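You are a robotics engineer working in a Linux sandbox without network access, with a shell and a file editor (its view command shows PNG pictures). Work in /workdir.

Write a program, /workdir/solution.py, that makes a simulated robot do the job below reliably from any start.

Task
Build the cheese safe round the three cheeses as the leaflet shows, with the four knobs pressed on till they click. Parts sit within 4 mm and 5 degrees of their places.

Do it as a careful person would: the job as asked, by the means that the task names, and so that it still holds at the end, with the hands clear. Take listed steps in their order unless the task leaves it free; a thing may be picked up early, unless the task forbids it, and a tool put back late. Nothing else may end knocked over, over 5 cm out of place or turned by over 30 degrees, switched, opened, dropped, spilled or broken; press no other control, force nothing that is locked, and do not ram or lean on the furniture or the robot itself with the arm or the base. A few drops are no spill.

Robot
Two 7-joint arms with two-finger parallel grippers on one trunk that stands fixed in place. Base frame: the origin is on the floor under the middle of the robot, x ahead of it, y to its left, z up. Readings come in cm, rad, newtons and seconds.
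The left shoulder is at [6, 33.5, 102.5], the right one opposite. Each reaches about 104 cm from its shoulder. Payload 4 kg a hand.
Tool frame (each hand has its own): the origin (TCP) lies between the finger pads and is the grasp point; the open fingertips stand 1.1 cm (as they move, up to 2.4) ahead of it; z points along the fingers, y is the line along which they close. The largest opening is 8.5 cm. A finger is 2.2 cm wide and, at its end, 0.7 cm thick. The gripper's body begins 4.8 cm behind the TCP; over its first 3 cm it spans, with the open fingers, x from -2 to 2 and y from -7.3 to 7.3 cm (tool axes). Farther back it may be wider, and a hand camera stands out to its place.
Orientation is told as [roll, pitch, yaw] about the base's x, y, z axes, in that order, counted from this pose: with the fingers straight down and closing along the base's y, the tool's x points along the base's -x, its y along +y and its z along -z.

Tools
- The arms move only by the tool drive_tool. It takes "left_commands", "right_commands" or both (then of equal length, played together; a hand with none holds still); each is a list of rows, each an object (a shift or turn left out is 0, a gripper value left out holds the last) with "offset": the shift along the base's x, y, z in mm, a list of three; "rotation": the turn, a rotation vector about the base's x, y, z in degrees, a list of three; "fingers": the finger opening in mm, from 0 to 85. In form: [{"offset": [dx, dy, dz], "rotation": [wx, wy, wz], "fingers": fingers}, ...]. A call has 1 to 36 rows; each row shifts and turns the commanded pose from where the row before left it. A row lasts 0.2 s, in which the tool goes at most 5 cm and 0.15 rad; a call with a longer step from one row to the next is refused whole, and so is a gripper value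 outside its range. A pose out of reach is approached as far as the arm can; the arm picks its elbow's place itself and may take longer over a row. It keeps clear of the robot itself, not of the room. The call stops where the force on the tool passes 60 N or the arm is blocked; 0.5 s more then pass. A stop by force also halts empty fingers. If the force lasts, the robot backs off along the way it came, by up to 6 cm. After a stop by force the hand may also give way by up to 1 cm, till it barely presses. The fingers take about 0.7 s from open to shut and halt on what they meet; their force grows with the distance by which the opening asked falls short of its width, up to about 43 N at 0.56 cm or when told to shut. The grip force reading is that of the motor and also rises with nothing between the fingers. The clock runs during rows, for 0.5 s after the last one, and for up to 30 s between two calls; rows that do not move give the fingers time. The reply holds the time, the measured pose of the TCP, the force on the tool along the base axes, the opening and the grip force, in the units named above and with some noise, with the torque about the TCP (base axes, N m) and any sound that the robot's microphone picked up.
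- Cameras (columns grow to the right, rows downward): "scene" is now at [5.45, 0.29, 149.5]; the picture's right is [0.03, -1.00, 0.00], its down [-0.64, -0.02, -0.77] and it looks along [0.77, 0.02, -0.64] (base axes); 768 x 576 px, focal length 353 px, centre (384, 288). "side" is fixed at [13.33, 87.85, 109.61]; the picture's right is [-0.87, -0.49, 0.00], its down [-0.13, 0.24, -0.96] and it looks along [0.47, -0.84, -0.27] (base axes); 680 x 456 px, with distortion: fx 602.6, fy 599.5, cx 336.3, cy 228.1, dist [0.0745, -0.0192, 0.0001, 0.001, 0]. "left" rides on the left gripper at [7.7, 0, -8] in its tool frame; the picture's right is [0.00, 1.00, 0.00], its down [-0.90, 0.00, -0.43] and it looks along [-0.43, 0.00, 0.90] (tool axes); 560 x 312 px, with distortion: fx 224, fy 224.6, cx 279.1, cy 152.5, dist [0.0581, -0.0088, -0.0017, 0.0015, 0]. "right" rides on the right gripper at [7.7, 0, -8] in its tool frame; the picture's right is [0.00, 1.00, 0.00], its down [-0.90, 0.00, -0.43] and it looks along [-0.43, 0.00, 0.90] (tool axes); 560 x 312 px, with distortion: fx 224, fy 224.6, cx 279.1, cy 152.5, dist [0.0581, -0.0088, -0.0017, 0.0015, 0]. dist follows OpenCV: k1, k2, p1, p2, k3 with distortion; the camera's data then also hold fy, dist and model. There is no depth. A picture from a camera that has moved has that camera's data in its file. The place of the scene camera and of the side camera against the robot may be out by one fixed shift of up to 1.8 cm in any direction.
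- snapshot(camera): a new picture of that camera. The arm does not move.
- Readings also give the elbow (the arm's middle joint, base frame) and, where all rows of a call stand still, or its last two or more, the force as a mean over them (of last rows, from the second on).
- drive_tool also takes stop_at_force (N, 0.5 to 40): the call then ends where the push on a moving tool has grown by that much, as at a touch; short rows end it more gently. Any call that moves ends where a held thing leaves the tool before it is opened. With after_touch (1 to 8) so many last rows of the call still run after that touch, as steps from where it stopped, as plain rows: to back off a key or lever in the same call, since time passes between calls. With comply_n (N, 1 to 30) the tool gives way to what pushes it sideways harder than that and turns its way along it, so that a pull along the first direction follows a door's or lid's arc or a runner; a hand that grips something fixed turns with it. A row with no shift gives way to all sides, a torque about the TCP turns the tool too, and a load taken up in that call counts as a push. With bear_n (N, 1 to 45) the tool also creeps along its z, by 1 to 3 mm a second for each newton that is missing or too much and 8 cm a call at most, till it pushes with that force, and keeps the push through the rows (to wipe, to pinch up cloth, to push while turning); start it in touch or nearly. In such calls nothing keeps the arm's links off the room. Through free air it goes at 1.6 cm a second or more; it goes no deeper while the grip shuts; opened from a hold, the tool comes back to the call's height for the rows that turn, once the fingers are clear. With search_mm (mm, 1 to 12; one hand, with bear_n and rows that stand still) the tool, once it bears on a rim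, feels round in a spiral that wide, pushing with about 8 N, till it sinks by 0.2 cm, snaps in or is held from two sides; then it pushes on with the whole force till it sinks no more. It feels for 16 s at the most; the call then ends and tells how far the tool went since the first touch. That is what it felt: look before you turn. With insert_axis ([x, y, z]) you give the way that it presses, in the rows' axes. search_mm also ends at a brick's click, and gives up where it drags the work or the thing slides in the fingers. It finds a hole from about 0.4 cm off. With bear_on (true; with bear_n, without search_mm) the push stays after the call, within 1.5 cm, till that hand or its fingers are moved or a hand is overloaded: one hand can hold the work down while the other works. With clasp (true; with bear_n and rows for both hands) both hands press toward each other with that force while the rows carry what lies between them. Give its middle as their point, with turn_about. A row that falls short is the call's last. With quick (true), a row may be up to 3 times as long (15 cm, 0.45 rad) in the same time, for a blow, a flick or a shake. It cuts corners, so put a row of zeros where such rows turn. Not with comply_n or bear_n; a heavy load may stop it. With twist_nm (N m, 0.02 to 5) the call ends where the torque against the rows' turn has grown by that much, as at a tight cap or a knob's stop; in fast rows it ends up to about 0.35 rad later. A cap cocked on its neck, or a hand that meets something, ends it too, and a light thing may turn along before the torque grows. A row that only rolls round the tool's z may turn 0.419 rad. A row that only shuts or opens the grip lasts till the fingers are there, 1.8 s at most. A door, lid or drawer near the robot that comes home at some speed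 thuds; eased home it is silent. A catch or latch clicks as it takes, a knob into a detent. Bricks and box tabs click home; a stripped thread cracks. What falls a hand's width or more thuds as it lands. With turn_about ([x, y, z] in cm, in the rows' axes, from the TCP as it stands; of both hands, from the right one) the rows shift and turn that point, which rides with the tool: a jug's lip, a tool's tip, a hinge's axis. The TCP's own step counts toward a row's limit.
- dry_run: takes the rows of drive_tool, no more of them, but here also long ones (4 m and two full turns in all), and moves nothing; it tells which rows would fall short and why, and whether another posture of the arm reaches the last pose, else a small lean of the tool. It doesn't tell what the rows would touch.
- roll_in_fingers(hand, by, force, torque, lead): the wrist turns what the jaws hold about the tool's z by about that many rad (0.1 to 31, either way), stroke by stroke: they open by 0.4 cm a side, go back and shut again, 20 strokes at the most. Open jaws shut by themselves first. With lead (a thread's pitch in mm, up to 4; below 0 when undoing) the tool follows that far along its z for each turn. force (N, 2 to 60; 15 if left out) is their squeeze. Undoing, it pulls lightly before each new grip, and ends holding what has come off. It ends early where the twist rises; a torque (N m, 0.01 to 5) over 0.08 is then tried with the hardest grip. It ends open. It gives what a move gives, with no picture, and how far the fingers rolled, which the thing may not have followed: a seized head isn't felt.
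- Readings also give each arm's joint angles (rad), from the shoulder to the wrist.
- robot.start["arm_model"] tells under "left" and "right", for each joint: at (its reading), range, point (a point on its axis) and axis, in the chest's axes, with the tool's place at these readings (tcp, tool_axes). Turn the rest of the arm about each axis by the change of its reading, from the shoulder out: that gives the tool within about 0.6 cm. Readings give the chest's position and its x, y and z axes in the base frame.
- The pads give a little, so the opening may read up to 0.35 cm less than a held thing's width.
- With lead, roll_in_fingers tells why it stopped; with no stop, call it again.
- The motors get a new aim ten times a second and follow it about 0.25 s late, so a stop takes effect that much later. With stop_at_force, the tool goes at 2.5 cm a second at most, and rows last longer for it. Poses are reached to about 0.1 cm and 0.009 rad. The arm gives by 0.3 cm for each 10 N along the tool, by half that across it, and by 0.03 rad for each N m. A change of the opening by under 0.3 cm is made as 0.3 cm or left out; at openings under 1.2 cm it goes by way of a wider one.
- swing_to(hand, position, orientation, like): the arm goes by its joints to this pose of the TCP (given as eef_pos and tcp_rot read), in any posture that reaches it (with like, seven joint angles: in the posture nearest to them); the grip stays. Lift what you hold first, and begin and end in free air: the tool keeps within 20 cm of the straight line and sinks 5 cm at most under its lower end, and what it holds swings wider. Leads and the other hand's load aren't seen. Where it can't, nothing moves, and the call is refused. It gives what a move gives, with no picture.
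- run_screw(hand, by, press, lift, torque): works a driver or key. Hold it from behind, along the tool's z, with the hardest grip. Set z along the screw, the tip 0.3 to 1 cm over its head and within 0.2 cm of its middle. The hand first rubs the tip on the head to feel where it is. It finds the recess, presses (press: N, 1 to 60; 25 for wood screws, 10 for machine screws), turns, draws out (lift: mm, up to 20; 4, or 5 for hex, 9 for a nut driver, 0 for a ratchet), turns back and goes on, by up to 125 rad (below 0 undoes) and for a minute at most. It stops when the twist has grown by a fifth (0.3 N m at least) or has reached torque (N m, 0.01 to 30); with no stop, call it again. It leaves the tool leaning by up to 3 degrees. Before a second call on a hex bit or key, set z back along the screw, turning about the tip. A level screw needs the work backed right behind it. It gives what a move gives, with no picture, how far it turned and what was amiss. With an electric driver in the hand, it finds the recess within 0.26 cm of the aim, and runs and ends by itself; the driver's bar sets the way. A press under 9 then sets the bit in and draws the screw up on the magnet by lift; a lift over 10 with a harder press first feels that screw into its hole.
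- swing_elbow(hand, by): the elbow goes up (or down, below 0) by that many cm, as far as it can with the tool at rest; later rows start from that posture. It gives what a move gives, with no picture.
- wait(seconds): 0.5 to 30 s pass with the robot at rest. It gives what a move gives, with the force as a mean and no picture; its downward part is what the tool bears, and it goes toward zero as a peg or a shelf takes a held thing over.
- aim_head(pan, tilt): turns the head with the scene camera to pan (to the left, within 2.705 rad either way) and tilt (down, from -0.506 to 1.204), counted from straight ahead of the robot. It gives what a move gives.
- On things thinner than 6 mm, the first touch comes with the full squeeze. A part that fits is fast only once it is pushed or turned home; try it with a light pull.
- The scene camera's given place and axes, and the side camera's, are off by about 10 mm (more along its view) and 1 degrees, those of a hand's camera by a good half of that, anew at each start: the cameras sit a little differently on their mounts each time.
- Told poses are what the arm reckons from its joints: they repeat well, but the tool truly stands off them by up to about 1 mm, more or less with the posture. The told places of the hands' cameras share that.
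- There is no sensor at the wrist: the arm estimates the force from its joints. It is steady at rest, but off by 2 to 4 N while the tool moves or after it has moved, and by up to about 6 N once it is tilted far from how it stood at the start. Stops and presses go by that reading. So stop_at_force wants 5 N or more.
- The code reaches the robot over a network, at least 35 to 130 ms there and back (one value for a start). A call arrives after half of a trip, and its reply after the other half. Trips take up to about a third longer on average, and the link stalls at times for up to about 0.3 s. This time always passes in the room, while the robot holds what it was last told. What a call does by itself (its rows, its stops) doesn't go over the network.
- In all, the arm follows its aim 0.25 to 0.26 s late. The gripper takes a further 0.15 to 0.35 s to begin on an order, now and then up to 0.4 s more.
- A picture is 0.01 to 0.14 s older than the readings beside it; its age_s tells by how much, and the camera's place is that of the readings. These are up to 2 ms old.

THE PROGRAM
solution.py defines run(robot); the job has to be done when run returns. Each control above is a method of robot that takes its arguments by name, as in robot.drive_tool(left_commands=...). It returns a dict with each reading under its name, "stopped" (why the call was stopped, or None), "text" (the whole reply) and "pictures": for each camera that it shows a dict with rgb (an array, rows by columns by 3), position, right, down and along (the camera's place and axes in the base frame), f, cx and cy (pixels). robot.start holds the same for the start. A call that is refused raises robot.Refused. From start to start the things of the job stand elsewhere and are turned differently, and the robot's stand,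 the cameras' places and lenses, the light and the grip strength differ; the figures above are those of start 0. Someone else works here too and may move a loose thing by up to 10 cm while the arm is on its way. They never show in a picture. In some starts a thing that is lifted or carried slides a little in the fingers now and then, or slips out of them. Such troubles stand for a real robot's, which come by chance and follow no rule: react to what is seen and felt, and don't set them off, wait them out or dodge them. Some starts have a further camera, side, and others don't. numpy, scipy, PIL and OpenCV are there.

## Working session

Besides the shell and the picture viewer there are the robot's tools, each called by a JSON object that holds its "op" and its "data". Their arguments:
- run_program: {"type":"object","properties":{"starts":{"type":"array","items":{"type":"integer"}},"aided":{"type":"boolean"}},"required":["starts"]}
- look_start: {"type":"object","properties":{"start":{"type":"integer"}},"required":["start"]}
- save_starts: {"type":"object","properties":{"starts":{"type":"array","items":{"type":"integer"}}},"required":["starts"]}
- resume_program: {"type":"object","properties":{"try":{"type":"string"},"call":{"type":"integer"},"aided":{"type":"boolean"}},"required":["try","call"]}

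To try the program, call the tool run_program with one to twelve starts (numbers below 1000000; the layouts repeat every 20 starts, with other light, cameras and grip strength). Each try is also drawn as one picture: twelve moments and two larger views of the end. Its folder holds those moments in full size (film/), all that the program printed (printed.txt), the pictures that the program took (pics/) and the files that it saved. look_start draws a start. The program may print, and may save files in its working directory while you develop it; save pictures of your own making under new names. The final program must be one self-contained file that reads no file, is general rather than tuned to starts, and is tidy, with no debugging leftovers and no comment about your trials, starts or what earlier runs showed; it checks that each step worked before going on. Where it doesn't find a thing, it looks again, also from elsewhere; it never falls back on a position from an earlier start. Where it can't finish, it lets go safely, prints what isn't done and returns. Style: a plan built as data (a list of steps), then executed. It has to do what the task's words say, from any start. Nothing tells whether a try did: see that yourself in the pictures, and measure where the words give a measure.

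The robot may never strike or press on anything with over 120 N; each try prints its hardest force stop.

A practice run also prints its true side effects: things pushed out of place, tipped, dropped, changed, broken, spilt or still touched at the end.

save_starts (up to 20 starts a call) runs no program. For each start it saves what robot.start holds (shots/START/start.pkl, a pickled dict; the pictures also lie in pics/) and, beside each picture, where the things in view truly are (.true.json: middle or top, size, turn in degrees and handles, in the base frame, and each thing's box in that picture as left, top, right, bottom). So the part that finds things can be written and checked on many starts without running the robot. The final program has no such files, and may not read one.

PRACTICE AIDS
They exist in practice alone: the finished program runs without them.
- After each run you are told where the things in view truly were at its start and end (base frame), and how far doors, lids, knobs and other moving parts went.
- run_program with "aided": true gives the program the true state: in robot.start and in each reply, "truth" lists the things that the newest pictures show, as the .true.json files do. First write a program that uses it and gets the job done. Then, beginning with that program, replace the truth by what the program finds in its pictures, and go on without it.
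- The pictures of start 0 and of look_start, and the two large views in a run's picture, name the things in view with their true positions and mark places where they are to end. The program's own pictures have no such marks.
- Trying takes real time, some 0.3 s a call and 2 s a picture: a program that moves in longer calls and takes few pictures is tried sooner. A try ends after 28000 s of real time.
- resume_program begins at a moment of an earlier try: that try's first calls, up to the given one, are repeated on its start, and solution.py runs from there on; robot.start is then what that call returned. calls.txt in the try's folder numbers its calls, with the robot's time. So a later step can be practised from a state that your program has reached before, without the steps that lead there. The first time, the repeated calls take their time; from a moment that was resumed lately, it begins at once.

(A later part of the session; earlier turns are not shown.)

```bash
cd /workdir && cat dev/src/d_vision.py dev/src/e_arm.py
```

```text
# ---------------------------------------------------------------- seeing

EDGE_ERROR = 0.5    # pixels
FAINT_EDGE = 0.02   # change per pixel, as a share of the brightness
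BEARINGS = 12       # the edge directions that the search tells apart

# The bounds of log(red / green), log(green / blue) and log(brightness / that of the wood in view).
COLOURS = {"dark": ((-9, -9, -9), (9, 9, -0.7)),
           "oak": ((0.2, 0.33, -0.6), (0.45, 0.7, 0.3)),
           "walnut": ((0.19, 0.13, -2.6), (1.0, 0.9, -0.38)),
           "beech": ((0.08, 0.22, -0.7), (0.28, 0.55, 0.45)),
           "ivory": ((0.0, 0.04, 0.15), (0.13, 0.26, 1.0)),
           "green": ((-1.5, -0.1, -2.5), (-0.15, 1.5, 0.1)),
           "brass": ((0.0, 0.75, -1.3), (0.6, 9, 0.4)),
           "white": ((0.0, 0.0, 0.12), (0.12, 0.13, 1.0)),
           "cream": ((-0.03, 0.14, -0.03), (0.14, 0.42, 0.9)),
           "yellow": ((0.0, 0.55, -0.2), (0.36, 1.4, 0.7)),
           "wax": ((0.8, -9, -9), (9, 0.5, 0.0))}


def sample(image, pixels, outside=0):
    return cv2.remap(image, pixels.astype(np.float32), None, cv2.INTER_LINEAR, borderValue=(outside,) * 3)


def tones_of(image):
    """Each pixel in the terms of COLOURS."""
    smooth = cv2.GaussianBlur(image, (0, 0), 0.6) + 4
    red, green, blue = np.log(smooth).transpose(2, 0, 1)
    tones = np.dstack([red - green, green - blue, np.log(smooth.mean(2))])
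    wood = (tones[..., 0] > 0.08) & (tones[..., 1] > 0.28) & (tones[..., 2] > np.percentile(tones[..., 2], 30))
    tones[..., 2] -= min(np.median(tones[..., 2][wood]) if wood.any() else 5.0, 5.2)
    return tones


def edginess_of(image):
    """For each direction and pixel, how clearly an edge runs there, from 0 to 1."""
    smooth = cv2.GaussianBlur(image, (0, 0), 0.7)
    faint = 1.5 * FAINT_EDGE * (np.linalg.norm(cv2.blur(smooth, (5, 5)), axis=2) + 60)
    dx, dy = (cv2.Sobel(smooth, -1, k, 1 - k, scale=1 / 8) for k in (1, 0))
    xx, xy, yy = (cv2.GaussianBlur((a * b).sum(2), (0, 0), 0.8) for a, b in ((dx, dx), (dx, dy), (dy, dy)))
    angles = np.arange(BEARINGS, dtype=np.float32)[:, None, None] * 2 * np.pi / BEARINGS
    return np.maximum((xx - yy) * np.cos(angles) + 2 * xy * np.sin(angles), 0) / (xx + yy + faint ** 2)


class View:
    """One picture and its camera. `blockers` are the (shape, pose) pairs that may hide things.

    Without a calibrated mount the view is rough: things may seem to stand higher or lower than they do.
    """

    def __init__(self, picture, mount=None, fingers=()):
        self.image = picture["rgb"].astype(np.float32)
        self.size = np.array(self.image.shape[1::-1])
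        self.told = shift(*picture["position"])
        self.told[:3, :3] = np.array([picture["right"], picture["down"], picture["along"]]).T
        self.rough = mount is None
        self.camera = self.told if self.rough else self.told @ mount
        self.focal = np.array([picture["f"], picture.get("fy", picture["f"])])
        self.centre = np.array([picture["cx"], picture["cy"]])
        self.distortion = picture.get("dist", np.zeros(5))
        self.fingers = self.blockers = list(fingers)
        self.tones, self.edginess = tones_of(self.image), edginess_of(self.image)

    @property
    def eye(self):
        return self.camera[:3, 3]

    def among(self, blockers):
        """The same view, with more things in it that may hide a shape."""
        view = copy.copy(self)
        view.blockers = self.blockers + list(blockers)
        return view

    def project(self, points, camera=None):
        camera = self.camera if camera is None else camera
        local = (points - camera[:3, 3]) @ camera[:3, :3]
        depth = np.maximum(local[..., 2], 1e-3)
        x, y = local[..., 0] / depth, local[..., 1] / depth
        k1, k2, p1, p2, _ = self.distortion
        r2 = np.minimum(x * x + y * y, 3.0)
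        swell = 1 + r2 * (k1 + k2 * r2)
        return np.stack([x * swell + 2 * p1 * x * y + p2 * (r2 + 2 * x * x),
                         y * swell + 2 * p2 * x * y + p1 * (r2 + 2 * y * y)], -1) * self.focal + self.centre

    def unhidden(self, shape, pose, points):
        """Which of a shape's own points neither it nor anything else hides."""
        clear = ~shape.hides(apply(inverse(pose), self.eye), points, -0.02)
        for other, place in self.blockers:
            local = inverse(place)
            clear &= ~other.hides(apply(local, self.eye), apply(local @ pose, points), 0.12)
        return clear

    def edges(self, shape, pose):
        """The visible edge points of a shape, their pixels and the normals there."""
        points, directions = shape.edges(apply(inverse(pose), self.eye))
        pixels = self.project(apply(pose, points))
        run = self.project(apply(pose, points + 0.05 * directions)) - pixels
        keep = self.unhidden(shape, pose, points) & ((pixels > 3) & (pixels < self.size - 4)).all(1)
        return points[keep], pixels[keep], unit(run[keep]) @ np.array([[0, 1.0], [-1, 0]])

    def likeness(self, colour, points):
        """How well the picture has this colour at these points, from 0 to 1."""
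        tones = sample(self.tones, self.project(points), outside=99)
        low, high = COLOURS[colour]
        beyond = (tones - np.clip(tones, low, high)) / (0.05, 0.07, 0.15)
        likeness = np.exp(-0.5 * (beyond ** 2).sum(-1))
        for shape, pose in self.fingers:
            alike, local = likeness > 0.05, inverse(pose)
            likeness[alike] *= ~shape.hides(apply(local, self.eye), apply(local, points[alike]), 0)
        return likeness


class Marks:
    """Where the edges of a shape were found in a view, within `reach` pixels of a pose."""

    def __init__(self, view, shape, pose, reach):
        self.view = view
        self.points, pixels, self.normals = view.edges(shape, pose)
        self.tried = len(pixels)
        offsets, found = self.trace(pixels, reach) if self.tried else (np.zeros(0), np.zeros(0, bool))
        self.places = ((pixels * self.normals).sum(1) + offsets)[found]
        self.points, self.normals = self.points[found], self.normals[found]

    def trace(self, pixels, reach):
        steps = np.arange(-reach - 1.5, reach + 1.6, 0.5)
        across = pixels[:, None] + steps[:, None] * self.normals[:, None]
        sideways = self.normals[:, None, ::-1] * (1, -1)
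        colours = sum(sample(self.view.image, across + k * sideways) for k in (-1, 0, 1)) / 3
        slope = np.linalg.norm(colours[:, 4:] - colours[:, :-4], axis=2) / 2
        before, here, after = slope[:, :-2], slope[:, 1:-1], slope[:, 2:]
        steps = steps[3:-3]
        peaks = np.where((here >= before) & (here > after), here, 0)
        best = (peaks * np.exp(-(steps / reach) ** 2)).argmax(1)
        before, here, after, peak = (a[np.arange(len(best)), best] for a in (before, here, after, peaks))
        between = 0.25 * (before - after) / np.minimum(before - 2 * here + after, -1e-6)
        brightness = np.linalg.norm(colours, axis=2).mean(1) + 60
        return steps[best] + np.clip(between, -0.5, 0.5), peak > FAINT_EDGE * brightness

    def errors(self, pose, camera=None):
        pixels = self.view.project(apply(pose, self.points), camera)
        return ((pixels * self.normals).sum(1) - self.places) / EDGE_ERROR


@dataclass
class Sighting:
    pose: np.ndarray
    support: float      # the share of the expected edges that were found


def best(sightings):
    return max(sightings, key=lambda seen: seen.support)


def fit(views, shape, pose, spread, pivot=None, reaches=(4, 3, 2, 2)):
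    """Moves a shape onto the edges in the views, by about `spread` in the pivot's frame."""
    pivot = pose if pivot is None else pivot
    local = inverse(pivot) @ pose
    total = np.zeros(6)
    for reach in reaches:
        marks = [Marks(view, shape, pivot @ nudge(total) @ local, reach) for view in views]
        errors = lambda six: np.concatenate([m.errors(pivot @ nudge(six) @ local) for m in marks])
        if sum(len(m.places) for m in marks) < 8:
            return Sighting(pose, 0.0)
        total = solve(errors, spread, start=total)
    support = np.exp(-errors(total) ** 2 / 4).sum() / sum(m.tried for m in marks)
    return Sighting(pivot @ nudge(total) @ local, support)


def best_fit(views, shape, poses, spread, pivot=None):
    """Fits from each pose, then from beside the best so far, which may have caught on the wrong edges."""
    seen = best(fit(views, shape, pose, spread, pivot) for pose in poses)
    for axis, sign in itertools.product((5, 0, 1, 2), (0.6, -0.6)):
        if spread[axis] > 0.15:
            about = seen.pose if pivot is None else pivot
            beside = about @ nudge(sign * np.eye(6)[axis] * spread) @ inverse(about) @ seen.pose
            other = fit(views, shape, beside, spread, pivot)
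            seen = other if other.support > seen.support + 0.01 else seen
    return seen


def colour_match(view, shape, pose):
    def share(colour, points, present):
        likeness = view.likeness(colour, apply(pose, points)[None]).mean()
        return likeness if present else 1 - 0.5 * likeness

    telltales = [0.5 + 0.5 * share(*patch) for patch in shape.telltales if view.unhidden(shape, pose, patch[1]).all()]
    return np.prod([share(*patch) for patch in shape.patches]) ** (1 / len(shape.patches)) * np.prod(telltales)


def in_frame(view, shape, pose):
    """The share of a shape's edges that lies inside the picture."""
    pixels = view.project(apply(pose, shape.edges(apply(inverse(pose), view.eye))[0]))
    return ((pixels > 3) & (pixels < view.size - 4)).all(1).mean()


def search(view, shape, centre, radius, attitudes, count):
    """The likeliest rough poses of a shape that rests in one of the attitudes near the centre."""
    distance = np.linalg.norm(view.eye - centre)
    step = 1.5 * distance / view.focal[0]
    inner = int(radius / step)
    rim = int(max(np.linalg.norm(points, axis=1).max() for _, points, _ in shape.patches) / step) + 1
    ticks = np.arange(-inner - rim, inner + rim + 1) * step
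    grid = np.dstack(np.meshgrid(ticks, ticks, 0, indexing="ij")) + centre

    @cache
    def plan(colour, height):
        return view.likeness(colour, grid + (0, 0, height))

    span, found = 2 * inner + 1, []
    for attitude in attitudes:
        colours = 1
        for colour, points, present in shape.patches:
            share = 0
            for x, y, z in apply(attitude, points):
                i, j = rim + round(x / step), rim + round(y / step)
                share += plan(colour, round(z, 1))[i:i + span, j:j + span] / len(points)
            colours *= np.maximum(share if present else 1 - 0.5 * share, 0) ** (1 / len(shape.patches))
        likely = colours > max(0.5, 0.7 * colours.max())
        places, colours = grid[rim:-rim, rim:-rim][likely], colours[likely]
        tiles = np.round((places - centre)[:, :2] / (0.25 * distance)) @ (1, 1000)
        for tile in np.unique(tiles):
            here = places[tiles == tile]
            scores = edge_match(view, shape, attitude, here) * colours[tiles == tile]
            found += [(scores[k], shift(*here[k]) @ attitude) for k in peaks(scores, here, count)]
    poses = []
    for score, pose in sorted(found, key=lambda entry: -entry[0]):
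        if score > 0.1 and all(apart(pose, p) > 1 or np.trace(pose.T[:3, :3] @ p[:3, :3]) < 2.99 for p in poses):
            poses.append(pose)
            if len(poses) == count:
                break
    return poses


def edge_match(view, shape, attitude, places):
    """How well a shape's edges lie on the picture's, at each of some places near each other."""
    points, _, normals = view.edges(shape, shift(*places.mean(0)) @ attitude)
    if len(points) < 8:
        return np.zeros(len(places))
    some = slice(None, None, len(points) // 70 + 1)
    pixels = view.project(places[:, None] + apply(attitude, points[some]))
    column, row = np.clip(pixels.round().astype(int), 0, view.size - 1).transpose(2, 0, 1)
    bearing = np.round(np.arctan2(normals[some, 1], normals[some, 0]) / np.pi * BEARINGS).astype(int) % BEARINGS
    return view.edginess[bearing, row, column].mean(1)


def peaks(scores, places, count):
    scores = scores.copy()
    while count and scores.max() > 0:
        best = scores.argmax()
        scores[np.linalg.norm(places - places[best], axis=1) < 1] = 0
        count -= 1
        yield best


def overlaps(shape, pose, others):
    """Whether a shape would stand in the place of one of the other (shape, pose) pairs."""
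    points = apply(pose, np.concatenate([points for _, points, present in shape.patches if present]))
    return any(other.holds(apply(inverse(place), points), 0.35) for other, place in others)


def judge(view, kind, pose):
    """Fits a part that stands about there, and scores it by its edges and colours."""
    shape = kind.shape
    seen = fit([view], shape, pose, kind.doubt, shift(*apply(pose, shape.patches[0][1]).mean(0)), (3, 2, 2))
    seen.support *= np.sqrt(colour_match(view, shape, seen.pose)) * min(1, in_frame(view, shape, seen.pose) / 0.85)
    return seen


def detect(view, kind, centre, radius, count=1, guesses=()):
    """Searches, fits and ranks: the best distinct sightings of a kind of part."""
    poses = [*guesses, *search(view, kind.shape, np.asarray(centre, float), radius, kind.attitudes(), 8 * count + 12)]
    distinct = []
    for seen in sorted((judge(view, kind, pose) for pose in poses), key=lambda s: -s.support):
        if len(distinct) < count and not overlaps(kind.shape, seen.pose, [(kind.shape, s.pose) for s in distinct]):
            beside = [at_level(kind.handle(seen.pose), centre[2]) @ shift(*way)
                      for way in np.r_[circle(0.3, count=4), circle(0.7, count=4)]]
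            distinct.append(best([seen] + [judge(view, kind, pose) for pose in beside]))
    return distinct


def calibrate(views, shape, poses):
    """How a hand's camera truly sits on its mount, and the pose of the level shape that the views show."""
    marks = [Marks(view, shape, pose, 2) for view, pose in zip(views, poses)]
    guess = shift(*np.mean([pose[:2, 3] for pose in poses], 0), TABLE) @ turn(z=yaw_of(poses[0]))

    def errors(x):
        return np.concatenate([m.errors(shift(*x[12 + 3 * k:15 + 3 * k]) @ guess @ nudge(x[6:12]),
                                        m.view.told @ nudge(x[:6])) for k, m in enumerate(marks)])

    spread = np.array([0.6, 0.6, 1.2] + [0.7] * 3 + [2, 2, 0.05, 0, 0, 3] + [0.025] * (3 * len(views)))
    x = solve(errors, spread, start=solve(lambda x: errors(x) / 30, spread * 30), rounds=8)
    return nudge(x[:6]), guess @ nudge(x[6:12]), abs(x[12:]).max()


# ---------------------------------------------------------------- moving

DOWN = turn(x=180)          # fingers down, with the hand's camera on the far side
TOLD_ZERO = turn(y=180)     # the tool's axes where its orientation reads zero
HOME_JOINTS = [0, 0.3, 0, 1.5, 0, 1.35, 0]
WIDE = 8.5
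LEG = 9                     # rows between two looks at the elbow


class Trouble(Exception):
    """Something did not work, and may be tried again."""


def hand_pose(position, heading=0.0, lean=0.0):
    """Fingers down, the camera toward the heading, and the camera's side raised by the lean."""
    return shift(*position) @ turn(z=heading) @ turn(y=-lean) @ DOWN


def heading_of(pose):
    return yaw_of(pose @ DOWN)


class Link:
    """The robot and its newest readings."""

    def __init__(self, robot):
        self.robot, self.readings = robot, robot.start
        self.clicks = 0

    def call(self, tool, **arguments):
        try:
            self.readings = getattr(self.robot, tool)(**arguments)
        except self.robot.Refused as refusal:
            raise Trouble(f"{tool} was refused: {refusal}")
        self.clicks += any(sound in str(self.readings.get("heard")) for sound in ("snap", "click"))
        return self.readings

    def picture(self, camera):
        self.call("wait", seconds=0.5)
        return self.robot.snapshot(camera=camera)["pictures"][camera]


class Arm:
    def __init__(self, link, side):
        self.link, self.side = link, side
        self.outward = 1 if side == "left" else -1
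        self.mount = None       # how its camera truly sits, once that is measured
        self.grip = None        # the opening and the force with which the fingers took what they hold
        model = link.robot.start["arm_model"][side]
        shoulder, elbow, wrist = np.array(model["point"])[[1, 3, 5]]
        self.shoulder = shoulder + link.readings["chest position"]
        self.upper, self.fore = np.linalg.norm(elbow - shoulder), np.linalg.norm(wrist - elbow)
        self.tool_length = np.linalg.norm(model["tcp"] - wrist)
        self.home = hand_pose(self.shoulder + (32, 8.5 * self.outward, 5.5))

    def reading(self, name):
        return self.link.readings[f"{self.side}_{name}"]

    @property
    def pose(self):
        pose = shift(*self.reading("eef_pos"))
        pose[:3, :3] = Rotation.from_euler("xyz", self.reading("tcp_rot")).as_matrix()
        return pose @ TOLD_ZERO

    def posture(self, pose):
        """The wrist and the elbow at its highest, counted from the shoulder, with the tool at this pose."""
        wrist = pose[:3, 3] - self.tool_length * pose[:3, 2] - self.shoulder
        span = np.linalg.norm(wrist)
        to_elbow = min(self.upper, (span ** 2 + self.upper ** 2 - self.fore ** 2) / (2 * span))
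        upward = unit(np.cross(wrist, np.cross((0, 0, 1), wrist)))
        return wrist, to_elbow * unit(wrist) + np.sqrt(self.upper ** 2 - to_elbow ** 2) * upward

    def slack(self, pose):
        """How far inside the arm's limits a pose lies, in about cm; below 0 it is out of reach."""
        wrist, elbow = self.posture(pose)
        span = np.linalg.norm(wrist)
        stretch = min(self.upper + self.fore - 1.3 - span, span - 26.5)
        if stretch < 0:
            return stretch
        bend = np.degrees(np.arccos(np.clip(unit(wrist - elbow) @ pose[:3, 2], -1, 1)))
        twist = heading_of(pose) - np.degrees(np.arctan2(wrist[1], wrist[0]))
        return min(stretch, (114 - bend) / 4, (bend - 10) / 4, (155 - abs(twist)) / 8, (170 - abs(heading_of(pose))) / 8)

    def within_reach(self, pose):
        """The pose, drawn level toward the middle of the arm's range as far as it has to be."""
        way = (pose[:3, 3] - self.shoulder) * (1, 1, 0)
        inward = -unit(way) * np.sign(np.linalg.norm(way) - 45)
        tries = [shift(*inward * 0.5 * k) @ pose for k in range(50)]
        return next((p for p in tries if self.slack(p) >= 0), pose)

    def drive(self, rows, **options):
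        """Runs the rows, and tells why they were stopped, if they were."""
        for first in range(0, len(rows), 36):
            reply = self.link.call("drive_tool", **{f"{self.side}_commands": rows[first:first + 36]}, **options)
            self.check_grip()
            if reply["stopped"]:
                return reply["stopped"]
        return None

    def check_grip(self):
        """A light grip's force is noisy, so only several low readings count as a loss."""
        if not self.grip:
            return
        width, force = self.grip
        for _ in range(4):
            if self.reading("width") > width - 0.3 and self.reading("grip_force") > 0.25 * force:
                return
            self.link.call("wait", seconds=0.5)
        self.grip = None
        raise Trouble(f"the {self.side} hand lost its part")

    def rows(self, start, goal, pace):
        """A straight line on which the camera never swings round past the robot's side."""
        swing = heading_of(goal) - heading_of(start)
        tilt = rotation_vector(turn(z=-swing) @ goal @ inverse(start))
        way = goal[:3, 3] - start[:3, 3]
        count = int(max(np.linalg.norm(way) / pace, (abs(swing) + np.linalg.norm(tilt)) / min(8, 5 * pace))) + 1
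        turns = [turn(z=swing * k / count) @ turn(*tilt * k / count) for k in range(count + 1)]
        return [{"offset": list(10 * way / count), "rotation": list(rotation_vector(b @ a.T))}
                for a, b in zip(turns, turns[1:])]

    def follow(self, goals, pace=4.0, **options):
        path = [self.pose, *goals]
        return self.drive([row for a, b in zip(path, path[1:]) for row in self.rows(a, b, pace)], **options)

    def go(self, goal, pace=4.0):
        """A straight move through free air. A stop for a part that is in fact still held doesn't end it."""
        for _ in range(10):
            rows = self.rows(self.pose, goal, pace)
            stopped = self.drive(rows[:LEG])
            if stopped and "held thing" not in stopped:
                break
            if pace > 2:
                self.raise_elbow()
            if not stopped and len(rows) <= LEG:
                break
        miss = np.linalg.norm((goal - self.pose)[:3, 3])
        if stopped or miss > 1.2:
            raise Trouble(f"the {self.side} arm fell {miss:.1f} cm short ({stopped or 'out of reach'})")

    def raise_elbow(self):
        """Left to itself, the elbow drifts out to the side, where a wall may be."""
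        off = self.posture(self.pose)[1] + self.shoulder - self.reading("elbow")
        if np.linalg.norm(off) > 10 and off[2] > 1:
            self.link.call("swing_elbow", hand=self.side, by=float(off[2]))

    def rise(self, height):
        """Straight up to the height, from whatever pose."""
        way = height - self.pose[2, 3]
        if way > 0:
            count = int(way / 3) + 1
            self.drive([{"offset": [0, 0, 10 * way / count]}] * count)

    def travel(self, goal, height):
        """Up to the height, across and down."""
        start = self.pose
        if apart(start, goal) > 1.5 or abs(heading_of(goal) - heading_of(start)) > 8:
            if start[2, 3] < height - 0.3:
                self.go(self.within_reach(at_level(start, height)))
            if goal[2, 3] < height - 0.3:
                self.go(self.within_reach(at_level(goal, height)))
        self.go(goal)

    def settle(self, goal, point, tolerance=0.035):
        """Works off what friction in the joints leaves, till a point of the tool's is over its place."""
        for attempt in range(7):
            error = apply(goal, point) - apply(self.pose, point)
            tilt = rotation_vector(goal @ inverse(self.pose))
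            if np.linalg.norm(error[:2]) < tolerance * (1 + attempt / 6) and np.linalg.norm(tilt) < 0.6:
                return
            tilt *= np.linalg.norm(tilt) > 0.3 and attempt < 3 or np.linalg.norm(tilt) >= 0.6
            error -= np.cross(np.radians(tilt), self.pose[:3, :3] @ point)
            self.drive([{"offset": list(10 * (0.9 if attempt == 0 else 0.6) * error), "rotation": list(0.8 * tilt)}])

    def feel(self, goals, force=8.0, pace=0.15):
        """Creeps through the goals, and tells whether something stopped the tool."""
        return bool(self.follow(goals, pace, stop_at_force=force))

    def fingers(self, opening):
        self.grip = None
        self.drive([{"fingers": 10 * float(np.clip(opening, 0, WIDE))}])

    def squeeze(self, opening):
        """Closes to the opening, and tells the mean force of the grip."""
        self.fingers(opening)
        return np.mean([self.link.call("wait", seconds=0.5)[f"{self.side}_grip_force"] for _ in range(3)])

    def take(self, width):
        """Shuts the fingers on something of this width, and tells whether it is there."""
        force = self.squeeze(0)
        if abs(self.reading("width") - width) < 0.35:
            self.grip = self.reading("width"), force
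        return bool(self.grip)

    def take_softly(self, width, enough):
        """Closes a hair farther each time till the pads press hard enough; jaws that stall would bite."""
        opening = width - 0.075
        for _ in range(20):
            force = self.squeeze(opening)
            if force > enough:
                self.grip = self.reading("width"), force
                break
            self.fingers(width + 0.7)
            opening -= 0.01 if force > 0.25 else 0.02
        return bool(self.grip)

    def swing_home(self):
        self.link.call("swing_to", hand=self.side, position=list(self.home[:3, 3]), like=HOME_JOINTS,
                       orientation=list(Rotation.from_matrix((self.home @ TOLD_ZERO)[:3, :3]).as_euler("xyz")))

    def looking_at(self, point, heading, lean, distance):
        """The pose that shows a point in the middle of the picture, under the fingertips."""
        pose = hand_pose(point, heading, lean)
        return self.within_reach(pose @ shift(*-(np.array([7.7, 0, -8]) + distance * unit(np.array([-0.33, 0, 1])))))

    def view(self):
        picture = self.link.picture(self.side)
        self.check_grip()
        return View(picture, self.mount, [(finger_shape(self.reading("width")), self.pose)])
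```

```bash
cd /workdir && sed -n 1,300p dev/src/f_job.py
```

```text
# ---------------------------------------------------------------- the job

CLEAR = TABLE + 17.5        # nothing of the job stands higher
SEEN = 0.42                 # the least support that counts as a sighting
LEANS = (0, 5, 10, 15, 20, 25, 30)
ATTEMPTS = 5


@dataclass(eq=False)
class Part:
    kind: Kind
    pose: np.ndarray        # in the base frame while it is loose, in the floor's once it is built in
    ground: float = TRAY    # the height of what it stands on while it is loose
    barred: tuple = ()      # headings at which the fingers met something beside it


@dataclass
class Grasp:
    name: str               # of the seat that the part is taken for
    part: Part
    grip: np.ndarray        # the tool in the part's frame
    seat: np.ndarray        # the part in the floor's frame
    pitch: float            # how far the hand leans off a thin part's plane to reach it
    cost: float = 0.0
    in_hand: np.ndarray = None  # the part in the tool's frame, once it is held

    @property
    def tool(self):
        """The tool as it takes the part, which it draws upright."""
        kind = self.part.kind
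        return kind.handle(self.part.pose) @ turn(y=self.pitch) @ shift(z=-kind.hold) @ self.grip


class Job:
    def __init__(self, robot):
        self.link = Link(robot)
        self.arms = {side: Arm(self.link, side) for side in ("left", "right")}
        self.floor = None
        self.loose = []
        self.built = {}         # by the name of the seat
        self.held = None        # a grasp
        self.rounds = 0         # of looking, so that each is from other sides than the last
        self.clicks_before = 0  # as the newest part came to the safe

    # ---- what is where

    def bodies(self, without=()):
        """The (shape, pose) pairs of all known parts but the floor."""
        return ([(p.kind.shape, p.pose) for p in self.loose if p not in without] +
                [(p.kind.shape, self.floor @ p.pose) for p in self.built.values() if p not in without])

    def frame(self):
        """The built parts that sit exactly, and so tell where the safe stands."""
        return [p for p in self.built.values() if p.kind in (POST, ROOF)]

    def missing(self, kind):
        return kind.count - sum(p.kind is kind for p in [*self.loose, *self.built.values()])

    def see_part(self, view, part):
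        """A close search for a part, round where it is thought to be."""
        guess = at_level(part.kind.handle(part.pose), part.ground)
        found = detect(view, part.kind, guess[:3, 3], 1.8, 1, [guess])
        return [Sighting(aligned(seen.pose, guess, part.kind.period), seen.support)
                for seen in found if seen.support > SEEN]

    def recognise(self, view, kind, centre, radius):
        """Sightings of parts of a kind near the centre, other than the known ones."""
        view = view.among(self.bodies())
        return [seen for rough in detect(view, kind, (*centre[:2], TRAY), radius, kind.count) if rough.support > 0.3
                for seen in self.see_part(view, Part(kind, rough.pose))]

    def agreement(self, views, kind, pose):
        """How well the two best views bear out a sighting; 0 unless both do."""
        guess = at_level(kind.handle(pose), TRAY)
        again = [judge(view.among(self.bodies()), kind, guess) for view in views]
        supports = sorted(seen.support for seen in again if apart(kind.handle(seen.pose), guess) < 0.9)[-2:]
        return sum(supports) if len(supports) == 2 and supports[0] > SEEN else 0

    def see_safe(self, view, radius=0.0):
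        """Brings the floor's pose up to date from a view, and returns the sighting if there is one."""
        frame = self.frame()
        shape = Assembly([(FLOOR.shape, np.eye(4))] + [(p.kind.shape, p.pose) for p in frame])
        view = view.among(self.bodies(frame))
        starts = [self.floor]
        for height in (0, -1.3, 1.3) if view.rough else (0,) if radius else ():
            starts += search(view, shape, self.floor[:3, 3] + (0, 0, height), radius,
                             FLOOR.attitudes(yaw_of(self.floor)), 5)
        seen = best_fit([view], shape, starts, [0.4, 0.4, 0.8 if view.rough else 0.03, 0, 0, 1.5])
        if seen.support > SEEN:
            self.floor = at_level(seen.pose, TABLE)
            return seen
        return None

    def hints(self, kinds):
        """Where the head's camera sees parts of these kinds, the likeliest first."""
        view = View(self.link.picture("scene"))
        found = [seen for kind in kinds
                 for seen in detect(view, kind, (60, 0, TABLE if kind is FLOOR else TRAY), 60, kind.count + 1)]
        return [seen.pose for seen in sorted(found, key=lambda s: -s.support) if seen.support > 0.3]

    def views_of(self, arm, point, distance):
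        """Views of a point from above, from several sides in turn."""
        self.rounds += 1
        for heading in np.array([-75, 0, 70]) + 15 * np.sin(2.0 * self.rounds):
            pose = arm.looking_at(point, heading * arm.outward, 10, distance)
            pose = at_level(pose, max(pose[2, 3], CLEAR + 2))
            if arm.slack(pose) >= 0:
                arm.travel(pose, CLEAR + 3)
                yield arm.view()

    def lookouts(self, arm, places):
        """Views of the places from high up, then of the rest of the table."""
        sweep = [shift(x, arm.outward * y, TABLE) for y in (5, 35) for x in (42, 62)]
        visited = []
        for place in list(places) + sweep:
            if all(apart(place, other) > 12 for other in visited):
                visited.append(place)
                for view in self.views_of(arm, (*place[:2, 3], TRAY + 3), 31):
                    yield view, place

    def use(self, side):
        """Sends the other arm home, out of the way."""
        for arm in self.arms.values():
            if arm.side != side and apart(arm.pose, arm.home) > 2:
                arm.travel(arm.home, CLEAR + 5)
        return self.arms.get(side)

    # ---- getting ready

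    def get_ready(self):
        for arm in sorted(self.arms.values(), key=lambda arm: -arm.outward * arm.pose[1, 3]):
            arm.rise(arm.home[2, 3] - 3)
            arm.fingers(WIDE)
            arm.swing_home()
        self.link.call("aim_head", pan=0.0, tilt=0.95)

    def find_floor(self, side="right"):
        self.use(None)
        arm = self.arms[side]
        for view, place in self.lookouts(arm, self.hints([FLOOR]) if self.floor is None else [self.floor]):
            known, self.floor = self.floor, shift(*place[:3, 3]) if self.floor is None else self.floor
            if self.see_safe(view, 20):
                return
            self.floor = known
        raise Trouble("the floor was not found")

    def take_stock(self, side):
        """Finds all loose parts of one hand's afresh."""
        self.use(None)
        self.loose = [p for p in self.loose if p.kind.hand != side]
        kinds = [kind for kind in PARTS if kind.hand == side and self.missing(kind)]
        hints = self.hints(kinds)
        near = [pose[:3, 3] for pose in hints if apart(pose, hints[0]) < 28 and apart(pose, self.floor) > 14]
        middle = [shift(*(np.min(near, 0) + np.max(near, 0)) / 2)] if near else []
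        views, poses = [], {kind.name: [] for kind in kinds}
        for view, place in self.lookouts(self.arms[side], middle + hints):
            views.append(view)
            for kind in filter(self.missing, kinds):
                poses[kind.name] += [seen.pose for seen in self.recognise(view, kind, place[:3, 3], 24)]
                ranked = [Sighting(pose, self.agreement(views[-3:], kind, pose)) for pose in poses[kind.name]]
                for seen in sorted(ranked, key=lambda s: -s.support):
                    if seen.support and self.missing(kind) and not overlaps(kind.shape, seen.pose, self.bodies()):
                        self.loose.append(Part(kind, seen.pose))
            if not any(self.missing(kind) for kind in kinds):
                return
        raise Trouble("not found: " + ", ".join(kind.name for kind in kinds if self.missing(kind)))

    def is_handy(self, floor, most_lean):
        """Whether the arms reach every seat on a floor that stands there."""
        def reaches(kind, seat, grip):
            low, arm = floor @ seat @ grip, self.arms[kind.hand]
            return min(arm.slack(low), arm.slack(at_level(low, CLEAR - 1.5 + grip[2, 3]))) >= 1

        return all(any(reaches(kind, seat, kind.grip(heading, lean))
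                       for lean in LEANS if lean <= most_lean for heading in kind.headings)
                   for kind, seat in SEATS.values())

    def room_in_front(self):
        """How far the head's camera sees bare table in front of the floor."""
        self.use(None)
        view = View(self.link.picture("scene"))
        found = detect(view, FLOOR, self.floor[:3, 3], 5)
        if not found:
            raise Trouble("the head's camera does not show the floor")
        ways = np.arange(1.5, 20, 0.5)
        strips = np.dstack(np.meshgrid(-9.5 - ways, np.linspace(-10, 10, 11), 0, indexing="ij"))
        tones = sample(view.tones, view.project(apply(aligned(found[0].pose, self.floor, FLOOR.period), strips)))
        warmth, light = tones[..., :2].sum(2), tones[..., 2] - np.median(tones[:4, :, 2])
        other = (warmth < 0.12) | (light < -0.6) | (warmth < np.median(warmth[:4]) - 0.14) & (light < -0.15)
        return min(ways[other.any(1)], default=ways[-1])

    def draw_floor_near(self):
        """Slides the floor toward the robot, with two fingertips behind it, if the arms can't work over it."""
        arm, start, way = self.arms["right"], self.floor, 0.0
        if self.is_handy(start, 20):
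            return
        room = self.room_in_front()
        while way < room - 2.5 and not self.is_handy(start @ shift(-way), 15):
            way += 0.5
        for lean in (15, 20, 25, 30, 35, 40):
            behind = start @ hand_pose((11.3, 0, 1.3), 0, lean) @ shift(z=-pad_reach(WIDE))
            if arm.slack(shift(z=4) @ behind) > 0:
                break
        arm.travel(shift(z=4) @ behind, CLEAR)
        if not arm.feel([behind], 12, 0.5):
            arm.feel([start @ shift(-way - 0.9) @ inverse(start) @ behind], 25, 0.5)
        arm.go(start @ shift(0.6, 0, 4) @ inverse(start) @ arm.pose)
        self.floor = start @ shift(-way)
        arm.travel(arm.looking_at(self.floor[:3, 3], 0, 10, 28), CLEAR)
        if not self.see_safe(arm.view(), 12):
            self.find_floor()

    def calibrate_camera(self, side):
        arm = self.use(side)
        views, poses = [], []
        for heading, lean in ((-100, 0), (-50, 20), (0, 0), (10, 30), (60, -10), (110, 10)):
            middle = apply(self.floor, (0, 0, FLOOR_HEIGHT))
            arm.travel(arm.looking_at(middle, -heading * arm.outward, lean, 23), CLEAR + 1)
            view = arm.view()
            seen = self.see_safe(view, 12)
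            if not seen:
                continue
            if apart(shift(*middle), self.floor) > 3:
                views, poses = [], []
            views.append(view)
            poses.append(fit([view], FLOOR.shape, seen.pose, [1, 1, 1, 1, 1, 2]).pose)
        if len(views) < 4:
            raise Trouble("the floor was not seen from enough sides")
        mount, floor, unexplained = calibrate(views, FLOOR.shape, poses)
        if unexplained > 0.15:
            raise Trouble("the views of the floor disagree")
        arm.mount, self.floor = mount, at_level(floor, TABLE)

    # ---- building a part in

    def carry_height(self, grip):
        tallest = max([TABLE + 15] + [pose[2, 3] + shape.height for shape, pose in self.bodies()])
        return tallest + 0.8 + grip[2, 3]

    def grasps(self, part, name):
        """The ways of taking a part that the arm reaches at both ends, without the hand meeting anything."""
        kind, arm = part.kind, self.arms[part.kind.hand]
        hand = hand_points(kind.width + kind.play)
        tight = hand_points(kind.width + 0.8)
        others = self.bodies([part])

        def is_free(tool, points, margin):
            points = apply(tool, points)
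            return not any(shape.holds(apply(inverse(pose), points), margin) for shape, pose in others
                           if apart(pose, tool) < 25)

        pitches = (0, 3, -3, 6, -6, 9, -9) if kind in (PANEL, DOOR) else (0,)
        options = []
        for heading, lean, again, pitch in itertools.product(kind.headings, LEANS, kind.ways, pitches):
            grip = kind.grip(heading, lean)
            grasp = Grasp(name, part, grip, SEATS[name][1] @ turn(z=again), pitch)
            taking, leaving = grasp.tool, self.floor @ grasp.seat @ grip
            slack = min(arm.slack(pose) for pose in (
                taking, shift(z=max(kind.stands, 3)) @ taking, leaving, at_level(leaving, self.carry_height(grip))))
            grasp.cost = lean / 5 + abs(pitch) + 2 * max(0, 2 - slack) + abs(heading_of(leaving) - heading_of(taking)) / 400
            grasp.cost += sum(6 * np.cos(np.radians(heading_of(taking) - barred)) ** 2 for barred in part.barred)
            if slack >= 0:
                options.append((grasp, taking, leaving))
        for margin, penalty in ((0.4, 0), (0.15, 3)):
            for grasp, taking, leaving in sorted(options, key=lambda option: option[0].cost):
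                if is_free(taking, hand, margin) and is_free(leaving, tight, margin):
                    grasp.cost += penalty
                    yield grasp

    def choose(self, name):
        options = [next(self.grasps(part, name), None) for part in self.loose if part.kind is SEATS[name][0]]
        if not any(options):
            raise Trouble(f"there is no way to take the {name} to its place")
        return min(filter(None, options), key=lambda grasp: grasp.cost + apart(grasp.part.pose, self.floor) / 100)

    def approach(self, name):
        """Goes over a part and looks, till it is where the grasp expects it."""
        kind = SEATS[name][0]
        arm = self.use(kind.hand)
        for _ in range(5):
            if self.missing(kind):
                self.take_stock(kind.hand)
            grasp = self.choose(name)
            part, expected = grasp.part, grasp.tool
            arm.fingers(kind.width + kind.play)
            arm.travel(arm.within_reach(shift(z=kind.reach_over + 4.5) @ expected), CLEAR + 2)
            view = arm.view().among(self.bodies([part]))
            found = self.see_part(view, part)
            if not found:
                self.loose.remove(part)
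                continue
            part.pose = found[0].pose
            if apart(expected, grasp.tool) < 1 and abs(wrap(heading_of(expected) - heading_of(grasp.tool))) < 10:
                return grasp, view
        raise Trouble(f"the {kind.name} is not where it was seen")

    def straddle(self, grasp, earlier):
        """Lowers the open fingers round the part, and centres them on what a last look shows."""
        part, kind, arm, tool = grasp.part, grasp.part.kind, self.arms[grasp.part.kind.hand], grasp.tool
```

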